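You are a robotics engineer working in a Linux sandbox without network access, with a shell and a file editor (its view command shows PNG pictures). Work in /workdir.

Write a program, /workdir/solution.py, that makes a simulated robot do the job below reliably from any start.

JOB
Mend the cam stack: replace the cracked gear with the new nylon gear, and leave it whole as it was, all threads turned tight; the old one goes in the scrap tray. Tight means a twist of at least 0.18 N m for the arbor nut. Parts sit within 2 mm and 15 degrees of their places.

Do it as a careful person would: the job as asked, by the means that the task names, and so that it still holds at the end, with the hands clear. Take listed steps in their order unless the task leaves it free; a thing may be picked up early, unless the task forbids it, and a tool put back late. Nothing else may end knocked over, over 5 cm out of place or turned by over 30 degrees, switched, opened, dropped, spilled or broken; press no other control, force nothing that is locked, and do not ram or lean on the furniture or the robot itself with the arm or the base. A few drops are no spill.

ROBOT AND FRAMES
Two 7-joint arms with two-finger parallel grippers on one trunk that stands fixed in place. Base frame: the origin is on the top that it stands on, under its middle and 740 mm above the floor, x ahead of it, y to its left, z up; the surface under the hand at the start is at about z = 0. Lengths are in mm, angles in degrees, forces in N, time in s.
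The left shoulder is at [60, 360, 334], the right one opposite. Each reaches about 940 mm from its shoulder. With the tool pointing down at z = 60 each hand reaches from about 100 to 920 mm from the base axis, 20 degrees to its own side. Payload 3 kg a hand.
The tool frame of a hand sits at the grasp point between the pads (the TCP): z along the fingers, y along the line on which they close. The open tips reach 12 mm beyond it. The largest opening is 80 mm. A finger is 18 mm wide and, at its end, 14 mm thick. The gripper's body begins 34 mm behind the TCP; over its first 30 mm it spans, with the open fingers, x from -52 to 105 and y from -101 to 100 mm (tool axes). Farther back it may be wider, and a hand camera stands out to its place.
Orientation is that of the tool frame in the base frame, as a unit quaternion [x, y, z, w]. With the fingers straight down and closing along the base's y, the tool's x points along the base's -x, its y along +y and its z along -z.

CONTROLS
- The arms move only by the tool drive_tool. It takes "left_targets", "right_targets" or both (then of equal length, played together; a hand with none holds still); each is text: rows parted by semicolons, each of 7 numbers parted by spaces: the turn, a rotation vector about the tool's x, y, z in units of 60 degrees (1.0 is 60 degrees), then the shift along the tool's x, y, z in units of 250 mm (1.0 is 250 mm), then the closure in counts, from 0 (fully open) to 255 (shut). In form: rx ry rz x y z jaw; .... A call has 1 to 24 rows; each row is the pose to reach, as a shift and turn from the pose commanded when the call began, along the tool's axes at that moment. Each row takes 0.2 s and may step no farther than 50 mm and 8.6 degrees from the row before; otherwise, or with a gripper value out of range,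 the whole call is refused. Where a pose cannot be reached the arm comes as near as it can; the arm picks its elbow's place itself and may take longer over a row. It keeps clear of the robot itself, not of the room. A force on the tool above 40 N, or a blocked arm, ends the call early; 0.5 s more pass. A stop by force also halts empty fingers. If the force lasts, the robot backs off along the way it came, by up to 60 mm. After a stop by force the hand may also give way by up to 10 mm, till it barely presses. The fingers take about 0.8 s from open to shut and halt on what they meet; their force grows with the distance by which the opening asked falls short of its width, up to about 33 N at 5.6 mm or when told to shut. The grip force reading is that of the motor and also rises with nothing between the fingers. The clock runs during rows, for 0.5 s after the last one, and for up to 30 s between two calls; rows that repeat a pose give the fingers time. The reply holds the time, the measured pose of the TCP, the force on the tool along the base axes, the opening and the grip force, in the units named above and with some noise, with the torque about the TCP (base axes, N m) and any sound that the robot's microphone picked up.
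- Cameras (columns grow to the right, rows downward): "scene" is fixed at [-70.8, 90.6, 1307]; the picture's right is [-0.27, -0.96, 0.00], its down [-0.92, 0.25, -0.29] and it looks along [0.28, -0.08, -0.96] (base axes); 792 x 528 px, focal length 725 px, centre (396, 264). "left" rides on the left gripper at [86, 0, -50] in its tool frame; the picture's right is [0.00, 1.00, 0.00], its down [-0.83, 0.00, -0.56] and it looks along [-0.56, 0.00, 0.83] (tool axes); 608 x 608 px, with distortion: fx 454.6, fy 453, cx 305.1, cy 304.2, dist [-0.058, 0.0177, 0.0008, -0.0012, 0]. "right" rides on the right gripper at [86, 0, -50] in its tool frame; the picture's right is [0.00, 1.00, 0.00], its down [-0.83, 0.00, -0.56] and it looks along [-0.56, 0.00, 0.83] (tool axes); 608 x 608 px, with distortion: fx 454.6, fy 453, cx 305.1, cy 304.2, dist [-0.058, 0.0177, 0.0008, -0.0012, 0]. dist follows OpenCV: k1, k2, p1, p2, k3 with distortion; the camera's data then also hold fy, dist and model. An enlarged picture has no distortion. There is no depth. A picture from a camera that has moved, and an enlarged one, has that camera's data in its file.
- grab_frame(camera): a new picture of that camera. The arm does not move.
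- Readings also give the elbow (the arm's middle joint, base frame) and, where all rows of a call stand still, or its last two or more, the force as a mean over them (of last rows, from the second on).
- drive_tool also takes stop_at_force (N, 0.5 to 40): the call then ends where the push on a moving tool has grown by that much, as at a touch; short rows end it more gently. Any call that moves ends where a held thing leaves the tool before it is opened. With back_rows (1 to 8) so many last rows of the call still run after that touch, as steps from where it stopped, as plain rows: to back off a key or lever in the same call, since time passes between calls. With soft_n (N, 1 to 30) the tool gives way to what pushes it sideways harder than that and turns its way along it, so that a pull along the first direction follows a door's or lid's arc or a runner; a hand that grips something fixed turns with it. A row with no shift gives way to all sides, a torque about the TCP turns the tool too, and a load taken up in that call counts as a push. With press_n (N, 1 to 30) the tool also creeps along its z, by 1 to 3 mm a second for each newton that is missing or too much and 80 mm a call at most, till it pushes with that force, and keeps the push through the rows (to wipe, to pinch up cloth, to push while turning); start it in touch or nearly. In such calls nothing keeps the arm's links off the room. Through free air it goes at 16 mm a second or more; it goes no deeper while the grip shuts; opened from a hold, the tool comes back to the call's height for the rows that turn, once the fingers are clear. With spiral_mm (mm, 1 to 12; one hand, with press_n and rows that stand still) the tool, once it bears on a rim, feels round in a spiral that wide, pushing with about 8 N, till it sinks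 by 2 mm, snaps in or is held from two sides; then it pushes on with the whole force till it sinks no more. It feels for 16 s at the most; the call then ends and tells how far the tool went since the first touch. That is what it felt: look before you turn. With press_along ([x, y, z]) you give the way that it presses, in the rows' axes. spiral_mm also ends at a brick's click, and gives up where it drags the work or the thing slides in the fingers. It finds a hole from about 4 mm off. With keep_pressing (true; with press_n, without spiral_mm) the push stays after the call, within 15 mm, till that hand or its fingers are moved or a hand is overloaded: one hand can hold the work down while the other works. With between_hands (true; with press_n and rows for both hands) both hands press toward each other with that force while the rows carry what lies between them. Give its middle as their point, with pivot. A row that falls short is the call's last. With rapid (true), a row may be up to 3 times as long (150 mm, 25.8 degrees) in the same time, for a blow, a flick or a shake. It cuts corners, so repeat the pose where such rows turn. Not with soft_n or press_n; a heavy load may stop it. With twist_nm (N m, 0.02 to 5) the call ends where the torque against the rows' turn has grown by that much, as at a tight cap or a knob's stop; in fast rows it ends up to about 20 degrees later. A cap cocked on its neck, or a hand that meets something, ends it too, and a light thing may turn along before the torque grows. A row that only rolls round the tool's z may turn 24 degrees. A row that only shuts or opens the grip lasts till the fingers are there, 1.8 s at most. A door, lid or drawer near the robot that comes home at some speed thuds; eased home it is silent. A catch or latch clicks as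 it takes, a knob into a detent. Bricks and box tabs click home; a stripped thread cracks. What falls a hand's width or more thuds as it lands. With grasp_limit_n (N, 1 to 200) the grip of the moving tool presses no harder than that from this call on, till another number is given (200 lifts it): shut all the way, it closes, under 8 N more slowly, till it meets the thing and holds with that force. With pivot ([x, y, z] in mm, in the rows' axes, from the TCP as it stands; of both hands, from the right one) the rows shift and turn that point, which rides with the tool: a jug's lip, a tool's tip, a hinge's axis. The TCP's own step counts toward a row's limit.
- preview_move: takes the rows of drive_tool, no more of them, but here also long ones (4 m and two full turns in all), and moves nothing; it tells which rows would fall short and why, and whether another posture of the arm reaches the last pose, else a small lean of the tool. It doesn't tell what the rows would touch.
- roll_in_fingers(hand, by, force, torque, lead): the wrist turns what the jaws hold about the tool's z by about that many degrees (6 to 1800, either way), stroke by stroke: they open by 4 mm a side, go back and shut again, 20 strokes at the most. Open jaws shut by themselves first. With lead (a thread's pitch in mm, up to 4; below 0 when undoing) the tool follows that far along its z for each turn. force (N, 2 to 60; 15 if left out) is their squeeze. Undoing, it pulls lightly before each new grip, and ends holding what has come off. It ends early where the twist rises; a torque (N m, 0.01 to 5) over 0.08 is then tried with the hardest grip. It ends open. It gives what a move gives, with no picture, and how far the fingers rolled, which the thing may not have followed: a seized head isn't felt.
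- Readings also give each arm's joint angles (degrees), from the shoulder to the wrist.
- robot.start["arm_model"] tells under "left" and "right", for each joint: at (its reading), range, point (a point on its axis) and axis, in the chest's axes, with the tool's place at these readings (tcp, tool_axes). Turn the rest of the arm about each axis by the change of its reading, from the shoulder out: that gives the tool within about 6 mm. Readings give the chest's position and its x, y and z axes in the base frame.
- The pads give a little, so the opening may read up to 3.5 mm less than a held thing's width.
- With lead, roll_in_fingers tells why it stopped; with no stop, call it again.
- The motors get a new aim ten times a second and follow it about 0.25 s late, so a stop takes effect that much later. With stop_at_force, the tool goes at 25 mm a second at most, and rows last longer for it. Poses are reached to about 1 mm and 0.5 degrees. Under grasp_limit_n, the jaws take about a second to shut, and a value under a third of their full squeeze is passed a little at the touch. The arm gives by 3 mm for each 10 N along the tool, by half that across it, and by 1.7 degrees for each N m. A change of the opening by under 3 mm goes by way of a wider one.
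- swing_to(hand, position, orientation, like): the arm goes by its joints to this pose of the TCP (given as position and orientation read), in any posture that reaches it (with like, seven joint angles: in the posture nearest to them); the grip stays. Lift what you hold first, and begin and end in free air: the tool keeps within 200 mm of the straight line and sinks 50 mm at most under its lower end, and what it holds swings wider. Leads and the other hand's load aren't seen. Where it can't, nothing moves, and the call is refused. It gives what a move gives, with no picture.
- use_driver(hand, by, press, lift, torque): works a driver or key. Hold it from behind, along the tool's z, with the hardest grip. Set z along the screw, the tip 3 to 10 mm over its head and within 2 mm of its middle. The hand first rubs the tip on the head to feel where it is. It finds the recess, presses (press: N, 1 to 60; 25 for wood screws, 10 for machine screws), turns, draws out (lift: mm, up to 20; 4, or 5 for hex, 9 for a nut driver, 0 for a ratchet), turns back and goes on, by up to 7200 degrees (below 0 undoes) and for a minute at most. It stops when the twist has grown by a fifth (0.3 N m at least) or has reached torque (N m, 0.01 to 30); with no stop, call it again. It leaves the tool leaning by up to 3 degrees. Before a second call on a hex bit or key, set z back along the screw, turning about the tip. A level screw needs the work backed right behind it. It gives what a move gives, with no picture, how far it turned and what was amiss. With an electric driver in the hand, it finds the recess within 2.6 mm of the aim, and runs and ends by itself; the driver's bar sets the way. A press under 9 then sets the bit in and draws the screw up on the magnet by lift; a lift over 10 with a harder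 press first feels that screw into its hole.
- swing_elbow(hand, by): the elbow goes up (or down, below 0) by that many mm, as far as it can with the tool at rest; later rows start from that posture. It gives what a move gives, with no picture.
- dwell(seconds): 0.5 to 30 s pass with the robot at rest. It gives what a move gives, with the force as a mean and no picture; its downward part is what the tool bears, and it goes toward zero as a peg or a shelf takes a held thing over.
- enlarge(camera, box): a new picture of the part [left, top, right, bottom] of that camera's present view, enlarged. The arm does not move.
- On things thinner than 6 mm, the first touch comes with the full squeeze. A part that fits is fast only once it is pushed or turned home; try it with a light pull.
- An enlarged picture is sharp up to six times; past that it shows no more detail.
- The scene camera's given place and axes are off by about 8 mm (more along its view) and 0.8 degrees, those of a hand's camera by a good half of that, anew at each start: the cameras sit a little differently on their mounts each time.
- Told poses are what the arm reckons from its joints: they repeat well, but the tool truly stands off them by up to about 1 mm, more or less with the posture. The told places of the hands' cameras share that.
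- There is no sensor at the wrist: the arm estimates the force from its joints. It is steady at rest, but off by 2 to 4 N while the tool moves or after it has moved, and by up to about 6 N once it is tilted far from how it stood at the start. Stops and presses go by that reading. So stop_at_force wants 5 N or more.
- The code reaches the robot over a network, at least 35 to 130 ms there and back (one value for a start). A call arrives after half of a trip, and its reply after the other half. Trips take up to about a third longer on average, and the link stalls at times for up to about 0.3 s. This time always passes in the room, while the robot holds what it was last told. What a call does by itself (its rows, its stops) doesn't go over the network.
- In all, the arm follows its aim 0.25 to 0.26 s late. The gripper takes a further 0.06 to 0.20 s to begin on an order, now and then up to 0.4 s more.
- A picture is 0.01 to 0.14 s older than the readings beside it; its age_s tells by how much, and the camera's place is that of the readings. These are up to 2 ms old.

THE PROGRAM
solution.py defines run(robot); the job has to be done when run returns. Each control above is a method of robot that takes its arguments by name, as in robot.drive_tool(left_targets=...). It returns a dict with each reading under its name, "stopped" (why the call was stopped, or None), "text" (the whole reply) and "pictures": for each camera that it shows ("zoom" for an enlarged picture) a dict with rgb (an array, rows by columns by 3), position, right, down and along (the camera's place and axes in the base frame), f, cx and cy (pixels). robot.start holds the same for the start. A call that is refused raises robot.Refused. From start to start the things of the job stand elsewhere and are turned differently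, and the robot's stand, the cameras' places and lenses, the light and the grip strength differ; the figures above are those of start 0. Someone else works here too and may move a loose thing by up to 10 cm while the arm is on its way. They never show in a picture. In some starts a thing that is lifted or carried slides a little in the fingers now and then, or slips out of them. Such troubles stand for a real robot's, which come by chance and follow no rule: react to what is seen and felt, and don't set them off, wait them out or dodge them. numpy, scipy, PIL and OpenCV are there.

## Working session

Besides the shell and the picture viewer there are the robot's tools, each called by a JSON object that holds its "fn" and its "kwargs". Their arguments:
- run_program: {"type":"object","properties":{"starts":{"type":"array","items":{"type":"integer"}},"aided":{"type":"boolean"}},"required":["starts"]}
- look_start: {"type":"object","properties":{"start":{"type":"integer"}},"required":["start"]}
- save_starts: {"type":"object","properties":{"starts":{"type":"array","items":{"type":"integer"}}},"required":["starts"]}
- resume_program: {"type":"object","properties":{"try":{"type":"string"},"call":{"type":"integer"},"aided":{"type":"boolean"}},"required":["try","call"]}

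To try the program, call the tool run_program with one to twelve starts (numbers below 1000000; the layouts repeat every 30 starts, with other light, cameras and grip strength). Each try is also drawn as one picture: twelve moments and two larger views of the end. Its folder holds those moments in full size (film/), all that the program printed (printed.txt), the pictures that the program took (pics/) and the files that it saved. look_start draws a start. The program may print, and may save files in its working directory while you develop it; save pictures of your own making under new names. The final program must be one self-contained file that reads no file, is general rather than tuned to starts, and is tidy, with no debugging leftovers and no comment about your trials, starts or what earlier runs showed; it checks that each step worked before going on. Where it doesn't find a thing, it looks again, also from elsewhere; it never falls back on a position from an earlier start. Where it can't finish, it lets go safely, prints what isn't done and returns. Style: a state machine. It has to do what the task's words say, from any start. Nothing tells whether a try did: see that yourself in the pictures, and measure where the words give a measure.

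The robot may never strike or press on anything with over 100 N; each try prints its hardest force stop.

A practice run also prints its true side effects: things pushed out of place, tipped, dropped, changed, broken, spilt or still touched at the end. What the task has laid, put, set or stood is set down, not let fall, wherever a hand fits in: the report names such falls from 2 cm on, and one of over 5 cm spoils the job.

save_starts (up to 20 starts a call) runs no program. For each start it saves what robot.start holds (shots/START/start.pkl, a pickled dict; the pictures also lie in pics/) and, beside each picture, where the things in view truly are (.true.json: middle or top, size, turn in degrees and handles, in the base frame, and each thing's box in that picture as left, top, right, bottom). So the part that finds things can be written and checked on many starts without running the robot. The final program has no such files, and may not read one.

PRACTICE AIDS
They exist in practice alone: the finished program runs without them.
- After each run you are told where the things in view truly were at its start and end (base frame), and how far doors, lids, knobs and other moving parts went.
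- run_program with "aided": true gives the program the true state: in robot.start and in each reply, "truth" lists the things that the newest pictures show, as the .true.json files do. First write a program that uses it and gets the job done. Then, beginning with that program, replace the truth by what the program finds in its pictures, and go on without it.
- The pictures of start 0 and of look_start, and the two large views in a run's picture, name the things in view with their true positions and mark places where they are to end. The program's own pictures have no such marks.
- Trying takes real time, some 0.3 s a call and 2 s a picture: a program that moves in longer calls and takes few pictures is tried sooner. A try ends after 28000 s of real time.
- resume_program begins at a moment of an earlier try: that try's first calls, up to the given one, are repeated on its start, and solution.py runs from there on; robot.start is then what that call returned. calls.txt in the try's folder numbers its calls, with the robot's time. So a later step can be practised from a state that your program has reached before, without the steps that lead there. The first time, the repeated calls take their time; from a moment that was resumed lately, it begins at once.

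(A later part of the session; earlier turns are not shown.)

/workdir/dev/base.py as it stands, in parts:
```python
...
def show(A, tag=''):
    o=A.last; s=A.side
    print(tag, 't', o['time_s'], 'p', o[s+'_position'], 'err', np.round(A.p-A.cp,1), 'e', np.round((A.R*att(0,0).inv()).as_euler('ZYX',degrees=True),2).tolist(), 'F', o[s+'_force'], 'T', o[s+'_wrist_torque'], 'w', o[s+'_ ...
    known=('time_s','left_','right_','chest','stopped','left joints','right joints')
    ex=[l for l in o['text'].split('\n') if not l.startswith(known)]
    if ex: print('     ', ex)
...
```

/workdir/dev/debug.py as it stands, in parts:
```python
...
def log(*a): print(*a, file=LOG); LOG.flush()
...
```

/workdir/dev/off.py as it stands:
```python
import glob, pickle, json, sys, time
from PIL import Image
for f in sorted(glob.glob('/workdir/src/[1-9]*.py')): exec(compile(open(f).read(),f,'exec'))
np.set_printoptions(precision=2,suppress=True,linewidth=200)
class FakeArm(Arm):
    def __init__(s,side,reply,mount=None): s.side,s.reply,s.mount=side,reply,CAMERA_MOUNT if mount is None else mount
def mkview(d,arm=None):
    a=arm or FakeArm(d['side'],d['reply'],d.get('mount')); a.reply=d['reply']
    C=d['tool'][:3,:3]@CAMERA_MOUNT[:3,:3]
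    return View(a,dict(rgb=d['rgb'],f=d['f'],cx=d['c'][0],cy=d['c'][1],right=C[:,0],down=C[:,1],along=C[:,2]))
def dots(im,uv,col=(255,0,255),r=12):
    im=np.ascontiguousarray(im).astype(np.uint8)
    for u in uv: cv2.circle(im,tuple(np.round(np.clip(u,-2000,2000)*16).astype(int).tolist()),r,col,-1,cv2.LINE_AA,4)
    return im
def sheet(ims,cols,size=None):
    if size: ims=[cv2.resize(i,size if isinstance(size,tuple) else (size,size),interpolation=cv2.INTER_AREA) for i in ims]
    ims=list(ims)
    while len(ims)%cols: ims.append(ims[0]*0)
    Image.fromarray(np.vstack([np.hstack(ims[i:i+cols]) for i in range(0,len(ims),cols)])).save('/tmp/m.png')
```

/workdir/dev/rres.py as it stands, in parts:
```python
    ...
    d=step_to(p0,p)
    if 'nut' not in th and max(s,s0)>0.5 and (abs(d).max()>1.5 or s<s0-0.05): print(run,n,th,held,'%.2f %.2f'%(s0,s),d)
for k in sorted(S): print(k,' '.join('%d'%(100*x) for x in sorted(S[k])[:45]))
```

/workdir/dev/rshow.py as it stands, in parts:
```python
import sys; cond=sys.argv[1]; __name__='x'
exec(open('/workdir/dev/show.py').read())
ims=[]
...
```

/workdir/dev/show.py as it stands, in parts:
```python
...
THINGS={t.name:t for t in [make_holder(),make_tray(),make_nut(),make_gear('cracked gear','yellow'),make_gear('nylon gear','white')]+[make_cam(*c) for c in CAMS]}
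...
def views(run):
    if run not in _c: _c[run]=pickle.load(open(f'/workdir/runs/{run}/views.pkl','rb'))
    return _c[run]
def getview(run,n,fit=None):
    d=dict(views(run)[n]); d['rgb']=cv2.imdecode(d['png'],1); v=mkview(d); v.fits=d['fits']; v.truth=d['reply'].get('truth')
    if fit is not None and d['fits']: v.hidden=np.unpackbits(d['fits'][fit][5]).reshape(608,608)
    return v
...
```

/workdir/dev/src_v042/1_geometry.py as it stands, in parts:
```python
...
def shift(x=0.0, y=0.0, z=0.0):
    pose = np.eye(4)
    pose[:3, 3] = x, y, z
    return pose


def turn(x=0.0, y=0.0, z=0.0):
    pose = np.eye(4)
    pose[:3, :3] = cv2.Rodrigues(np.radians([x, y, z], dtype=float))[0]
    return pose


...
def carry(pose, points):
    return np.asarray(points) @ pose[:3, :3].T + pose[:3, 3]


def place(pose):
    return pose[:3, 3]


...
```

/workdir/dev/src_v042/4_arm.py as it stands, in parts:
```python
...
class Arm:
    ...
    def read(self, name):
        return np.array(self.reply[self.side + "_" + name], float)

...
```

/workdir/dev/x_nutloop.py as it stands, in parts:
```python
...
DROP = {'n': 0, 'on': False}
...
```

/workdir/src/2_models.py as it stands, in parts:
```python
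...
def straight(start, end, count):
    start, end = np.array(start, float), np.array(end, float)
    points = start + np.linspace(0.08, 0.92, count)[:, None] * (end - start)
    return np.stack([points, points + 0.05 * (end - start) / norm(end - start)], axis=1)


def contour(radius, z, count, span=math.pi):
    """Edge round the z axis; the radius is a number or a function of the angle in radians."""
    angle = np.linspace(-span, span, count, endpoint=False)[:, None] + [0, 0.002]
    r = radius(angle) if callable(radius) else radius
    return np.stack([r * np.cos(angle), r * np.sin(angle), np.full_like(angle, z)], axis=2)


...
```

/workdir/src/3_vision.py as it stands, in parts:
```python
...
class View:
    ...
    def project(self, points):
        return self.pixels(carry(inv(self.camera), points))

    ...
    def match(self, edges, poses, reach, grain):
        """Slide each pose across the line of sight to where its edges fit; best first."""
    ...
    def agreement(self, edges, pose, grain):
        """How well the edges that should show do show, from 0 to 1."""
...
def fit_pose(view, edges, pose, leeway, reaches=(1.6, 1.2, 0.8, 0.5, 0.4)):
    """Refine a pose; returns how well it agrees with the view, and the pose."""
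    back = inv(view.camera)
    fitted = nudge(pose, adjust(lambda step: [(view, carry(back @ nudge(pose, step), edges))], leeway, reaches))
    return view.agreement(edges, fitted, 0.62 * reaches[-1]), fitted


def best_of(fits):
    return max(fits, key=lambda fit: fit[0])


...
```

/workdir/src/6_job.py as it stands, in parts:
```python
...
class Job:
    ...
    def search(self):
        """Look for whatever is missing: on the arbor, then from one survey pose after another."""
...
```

```bash
cd /workdir && for s in 60 61 62 63 64 65 66 67; do echo "-- $s"; awk '/TEST DROP/{n=NR} {l[NR]=$0} END{for(i=n;i<=NR;i++) print l[i]}' runs/046_start$s/log.txt | grep -E "^== |fit_part arbor nut (0\.[4-9]|1\.)" | grep -v recover | head -5 | cut -c1-100; done; echo; for s in 62 63 64 65; do echo "-- $s"; grep -E "TEST|turn_over|== unscrew|where it" runs/046_start$s/log.txt | cut -c1-70 | uniq; done
```

```text
-- 60
== search None t 294.6
  v28 fit_part arbor nut 0.47 (455.7 158.9 4.0 y0.0 t180.0) 0.9s
  v36 fit_part arbor nut 0.41 (367.6 27.6 20.5 y0.0 t0.0) 0.7s
  v42 fit_part arbor nut 0.53 (366.7 24.8 18.6 y-0.0 t0.0) 0.5s
  v70 fit_part arbor nut 0.47 (454.3 161.2 7.0 y-0.0 t180.0) 0.8s
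-- 61
== search None t 287.1
  v18 fit_part arbor nut 0.48 (276.2 -148.6 32.7 y-0.0 t180.0) 0.6s
  v30 fit_part arbor nut 0.41 (283.0 -112.8 66.0 y0.7 t159.7) 0.9s
  v42 fit_part arbor nut 0.52 (272.6 -143.7 36.9 y-0.0 t180.0) 0.7s
  v43 fit_part arbor nut 0.65 (274.9 -149.8 20.6 y-0.0 t0.0) 0.7s
-- 62
== search None t 379.6
  v29 fit_part arbor nut 0.46 (353.2 -137.0 6.0 y0.0 t180.0) 0.7s
  v32 fit_part arbor nut 0.52 (354.7 -137.6 13.4 y0.0 t180.0) 0.7s
  v33 fit_part arbor nut 0.45 (359.4 -134.7 20.5 y0.0 t180.0) 0.6s
== search None t 397.5
-- 63
== search None t 759.0
  v143 fit_part arbor nut 0.40 (302.2 94.1 27.0 y0.0 t180.0) 0.7s
  v145 fit_part arbor nut 0.42 (172.2 -91.2 20.9 y0.0 t0.0) 0.6s
  v163 fit_part arbor nut 0.40 (292.6 -176.2 11.5 y-0.0 t132.0) 0.6s
-- 64
== search None t 516.4
  v108 fit_part arbor nut 0.45 (193.1 -128.0 66.0 y-0.8 t158.3) 0.8s
  v117 fit_part arbor nut 0.42 (378.7 -92.1 63.0 y2.4 t131.6) 0.8s
  v149 fit_part arbor nut 0.48 (431.1 -193.0 1.3 y0.5 t130.3) 0.8s
  v150 fit_part arbor nut 0.43 (193.7 -128.8 67.3 y0.9 t156.4) 0.8s
-- 65
== search None t 372.4
  v32 fit_part arbor nut 0.43 (327.0 -82.6 21.2 y10.0 t133.7) 0.7s
  v36 fit_part arbor nut 0.40 (225.4 -66.6 68.5 y-8.6 t137.6) 0.7s
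  v44 fit_part arbor nut 0.51 (153.6 -41.1 70.5 y1.3 t163.0) 0.7s
== search None t 408.5
-- 66
== search None t 320.2
  v17 fit_part arbor nut 0.40 (352.5 68.0 2.2 y0.0 t180.0) 0.7s
  v18 fit_part arbor nut 0.42 (352.5 67.9 2.4 y0.0 t180.0) 0.7s
  v21 fit_part arbor nut 0.62 (261.4 -202.4 -11.1 y0.0 t0.0) 0.6s
  v32 fit_part arbor nut 0.43 (357.0 -27.3 2.2 y-6.6 t139.8) 0.7s
-- 67
== search None t 321.4
  v27 fit_part arbor nut 0.40 (414.1 -131.2 23.4 y9.1 t135.5) 0.8s
  v43 fit_part arbor nut 0.43 (220.8 92.3 61.4 y0.1 t127.3) 0.7s
  v47 fit_part arbor nut 0.40 (357.3 97.2 26.1 y0.0 t180.0) 0.7s
  v57 fit_part arbor nut 0.42 (203.7 -43.2 23.3 y-0.0 t0.0) 0.6s

-- 62
== unscrew None t 24.3
!! TEST DROP arbor nut [362.   7. 143.]
!! TEST DROP arbor nut [ 370. -218.  146.]
!! TEST DROP arbor nut [335. -60. 156.]
!! search Setback the arbor nut is not where it was
-- 63
== unscrew None t 25.2
!! TEST DROP arbor nut [395. 292. 117.]
!! TEST DROP arbor nut [325. 141. 159.]
!! TEST DROP arbor nut [268.  20. 145.]
== turn_over arbor nut t 589.7
!! TEST DROP arbor nut [344.  90. 153.]
!! TEST DROP arbor nut [315. 117. 158.]
-- 64
== unscrew None t 25.3
!! TEST DROP arbor nut [268. 120. 152.]
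!! TEST DROP arbor nut [285. 172. 153.]
!! TEST DROP arbor nut [287. 240. 125.]
!! TEST DROP arbor nut [285. 221. 153.]
!! TEST DROP arbor nut [268. 119. 145.]
-- 65
== unscrew None t 26.7
!! TEST DROP arbor nut [324. 187. 152.]
!! TEST DROP arbor nut [273. 175. 153.]
!! search Setback the arbor nut is not where it was
```

```bash
cd /workdir && cat > dev/edgeviews.py <<'E'
import sys; __name__='x'
exec(open('/workdir/dev/show.py').read())
nut=THINGS['arbor nut']
CASES={'046_start62':(356,-140,25),'046_start63':(302,96,25),'046_start60':(458,162,14)}
def edgeviews():
    out=[]
    for run,c in CASES.items():
        L=open(f'/workdir/runs/{run}/log.txt').read(); import re
        first=int(re.search(r'  v(\d+) ',L[L.rindex('TEST DROP'):]).group(1)); seen=[]
        for n in range(first,len(views(run))):
            v=getview(run,n,0); u=v.project(np.array(c,float))
            if v.focal>700 and np.all(abs(u-304)<200) and all(norm(place(v.camera)-s)>5 for s in seen):
                seen.append(place(v.camera)); out.append((run,n,v,np.array(c,float)))
    return out
def crop(v,c,pts=None,r=22,size=300):
    u=v.project(c); h=r*v.focal/norm(c-place(v.camera)); k=size/(2*h)
    M=np.array([[k,0,size/2-k*u[0]],[0,k,size/2-k*u[1]]]); im=cv2.warpAffine(np.clip(v.tone*1.25-55,0,255),M,(size,size))
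    return dots(im,[] if pts is None else (v.project(pts)-u)*k+size/2)
E
cat > /tmp/e.py <<'E'
exec(open('/workdir/dev/edgeviews.py').read())
EV=edgeviews(); print([(r[-2:],n) for r,n,v,c in EV])
sheet([crop(v,c) for r,n,v,c in EV],5)
E
python3 /tmp/e.py
```

```text
[('62', 29), ('62', 33), ('62', 45), ('62', 60), ('62', 61), ('62', 128), ('62', 134), ('62', 268), ('63', 87), ('63', 94), ('63', 100), ('63', 106), ('63', 113), ('63', 120), ('60', 28), ('60', 33), ('60', 39), ('60', 82), ('60', 140)]
```

View /tmp/m.png

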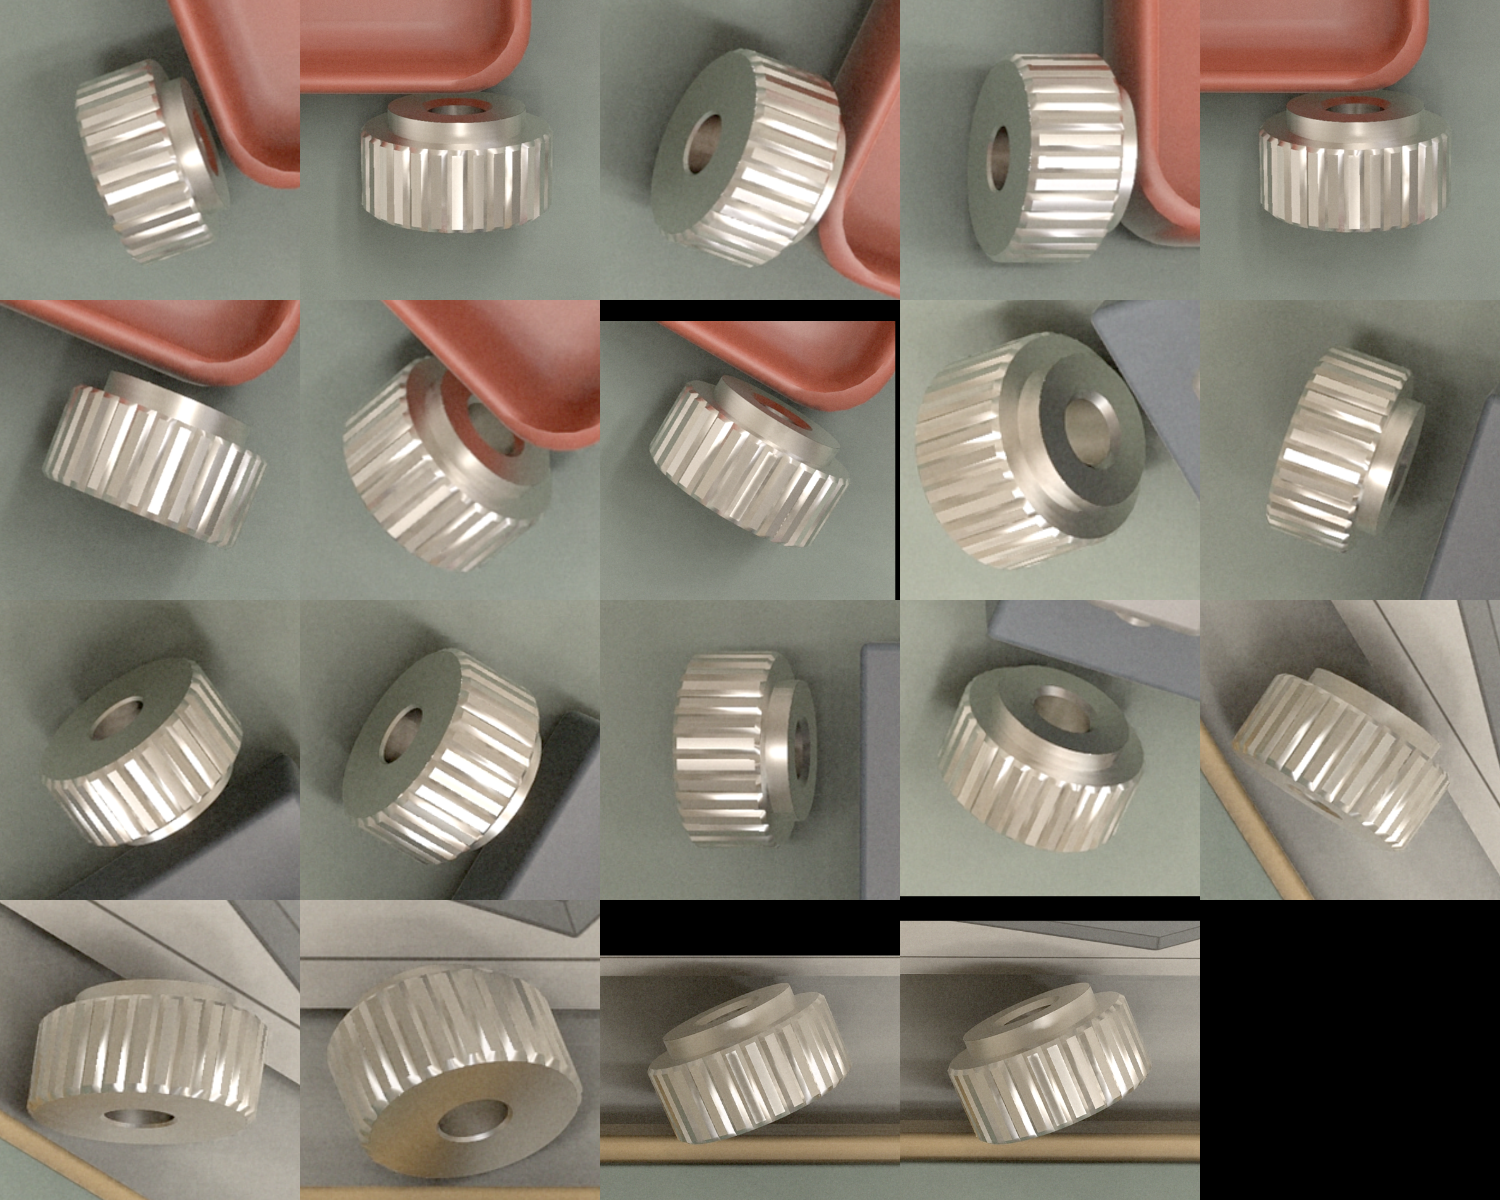

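```bash
cd /workdir && cat > /tmp/e.py <<'E'
exec(open('/workdir/dev/edgeviews.py').read())
OUT=np.vstack([contour(13.6,14.7,36,span=1.5),contour(13.7,3.2,30,span=1.5),contour(10,0,16,span=1.2)]+[straight((0,y,3),(0,y,15),10) for y in (-13.8,13.8)])
KN=np.vstack([straight(p,p+[0,0,10],4) for p in contour(13.8,4,20,span=1.1)[:,0]])
def fit_on_edge(view,nut,guess,reach):
    middle=nut.middle(guess); sight=middle-place(view.camera); guesses=[]
    for heading,depth in itertools.product(range(0,360,8),(-0.04,0,0.04)):
        pose=shift(*middle+sight*depth)@turn(z=heading)@turn(y=90)
        x,y,_=-sight@pose[:3,:3]
        guesses.append(pose@turn(z=math.degrees(math.atan2(y,x)))@shift(z=-nut.height/2))
    fits=[fit_pose(view,OUT,p,(9,9,9,0.02,0.02,9),(1.2,0.8,0.5,0.5)) for p in view.match(np.vstack([OUT,KN]),guesses,reach,0.6)[:6]]
    s,p=best_of(fits)
    return s,view.agreement(KN,p,0.3),p
if 'neg' in sys.argv:
    import re; N=[]
    for run in ['046_start%d'%k for k in (61,64,65,66,67)]+['045_start28','044_start28','037_start73','037_start15']:
        for n,d in list(enumerate(views(run)))[:130]:
            for k,f in enumerate(d['fits']):
                if f[0]=='fit_part' and 'nut' in f[1]:
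                    s,kn,p=fit_on_edge(getview(run,n,k),nut,*f[2][:2]); N.append((round(float(s),2),round(float(kn),2),round(float(f[4][0]),2),run,n))
    print(len(N),*sorted(N,key=lambda t:-min(t[0],t[1]))[:14],sep='\n')
else:
    ims=[]
    for r,n,v,c in edgeviews():
        t=time.time(); s,k,p=fit_on_edge(v,nut,shift(*c+[5,-4,-12]),14); print(r[-2:],n,'%.2f %.2f'%(s,k),nut.middle(p),p[:3,2],'%.1fs'%(time.time()-t))
        ims.append(crop(v,c,carry(p,OUT[:,0]),size=240))
    sheet(ims,5)
E
python3 /tmp/e.py; python3 /tmp/e.py neg
```

```text
62 29 0.43 0.76 [ 358.72 -141.98   35.13] [0.03 1.   0.  ] 0.2s
62 33 0.57 0.52 [ 355.31 -139.34   24.82] [0.01 1.   0.  ] 0.1s
62 45 0.56 0.64 [ 355.51 -136.97   32.98] [ 0.05  1.   -0.  ] 0.1s
62 60 0.57 0.81 [ 355.53 -141.06   23.2 ] [-0.06  1.   -0.  ] 0.2s
62 61 0.58 0.60 [ 355.41 -139.79   25.59] [0.02 1.   0.  ] 0.1s
62 128 0.58 0.64 [ 358.01 -139.26   39.02] [-0.  1.  0.] 0.1s
62 134 0.53 0.53 [ 356.13 -142.07   32.96] [-0. -1.  0.] 0.2s
62 268 0.58 0.71 [ 355.23 -139.74   24.2 ] [0.01 1.   0.  ] 0.2s
63 87 0.55 0.53 [306.06  92.62  33.59] [-0. -1.  0.] 0.2s
63 94 0.52 0.64 [302.72  95.48  27.95] [ 0.03  1.   -0.  ] 0.2s
63 100 0.65 0.67 [302.22  97.84  30.82] [-0.05  1.    0.  ] 0.2s
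63 106 0.62 0.67 [300.98  92.43  17.88] [-0.06  1.   -0.  ] 0.2s
63 113 0.43 0.64 [302.81  95.19  28.29] [ 0.05  1.   -0.  ] 0.2s
63 120 0.57 0.54 [304.47  92.14  30.88] [ 0.02  1.   -0.  ] 0.2s
60 28 0.45 0.62 [455.4  163.63  22.23] [-0.93 -0.38  0.  ] 0.2s
60 33 0.41 0.44 [455.42 162.26  16.76] [-0.93 -0.37 -0.  ] 0.2s
60 39 0.50 0.36 [453.24 159.39  19.66] [-0.93 -0.37 -0.  ] 0.2s
60 82 0.61 0.59 [455.79 163.48   9.01] [-0.93 -0.37  0.  ] 0.2s
60 140 0.55 0.66 [456.15 163.19  10.65] [-0.93 -0.37  0.  ] 0.2s
400
(0.36, 0.36, 0.32, '046_start65', 51)
(0.36, 0.36, 0.21, '046_start65', 81)
(0.36, 0.37, 0.3, '046_start67', 50)
(0.35, 0.4, 0.38, '046_start65', 20)
(0.35, 0.41, 0.41, '046_start66', 39)
(0.34, 0.34, 0.42, '046_start64', 17)
(0.34, 0.34, 0.32, '046_start64', 32)
(0.34, 0.37, 0.32, '046_start67', 17)
(0.34, 0.33, 0.29, '046_start64', 56)
(0.33, 0.34, 0.29, '046_start65', 93)
(0.34, 0.33, 0.26, '046_start67', 62)
(0.31, 0.33, 0.28, '046_start61', 17)
(0.31, 0.36, 0.41, '046_start64', 30)
(0.31, 0.37, 0.31, '046_start64', 91)
```

View /tmp/m.png

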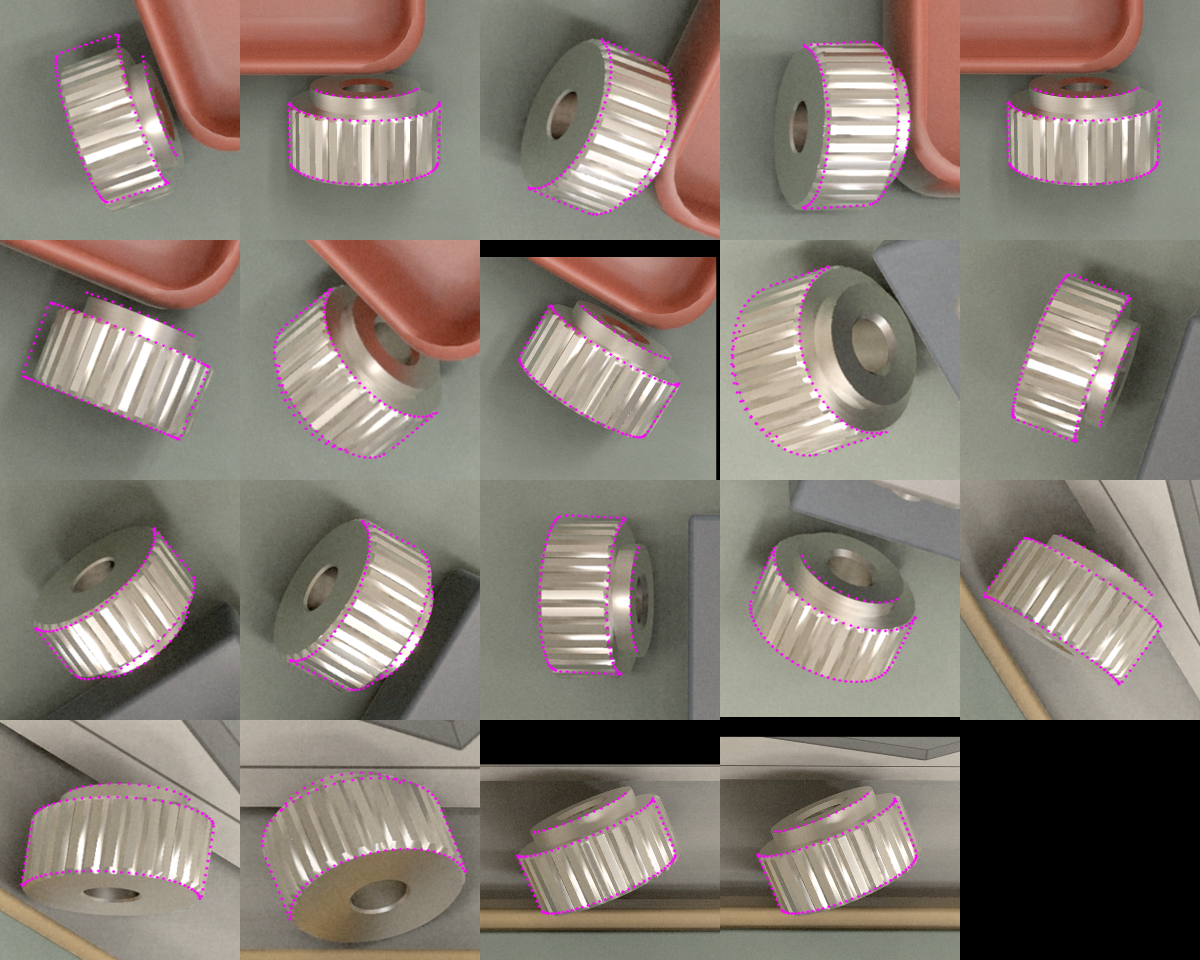

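```bash
cd /workdir && ls runs/046_start67/film runs/046_start67/pics | head -24 | tr '\n' ' '; python3 - <<'E'
from PIL import Image
import numpy as np,glob,json,cv2
ims=[]
for s,p in ((61,(738,590,14)),(67,(461,670,14))):
    f=sorted(glob.glob(f'/workdir/runs/046_start{s}/film/*.png')); print(f[-3:])
    ims.append(np.hstack([np.array(Image.open(x).convert('RGB').resize((750,500))) for x in f[-2:]]))
Image.fromarray(np.vstack(ims)).save('/tmp/m.png')
E
```

```text
runs/046_start67/film: 00_0s.png 01_12s.png 02_24s.png 03_36s.png 04_114s.png 05_191s.png 06_204s.png 07_284s.png 08_317s.png 09_352s.png 10_392s.png 11_430s.png  runs/046_start67/pics: 000_left.json 000_left.png 000_right.json 000_right.png 000_scene.json 000_scene.png 010_zoom.json 010_zoom.png 011_zoom.json ['/workdir/runs/046_start61/film/09_314s.png', '/workdir/runs/046_start61/film/10_333s.png', '/workdir/runs/046_start61/film/11_352s.png']
['/workdir/runs/046_start67/film/09_352s.png', '/workdir/runs/046_start67/film/10_392s.png', '/workdir/runs/046_start67/film/11_430s.png']
```

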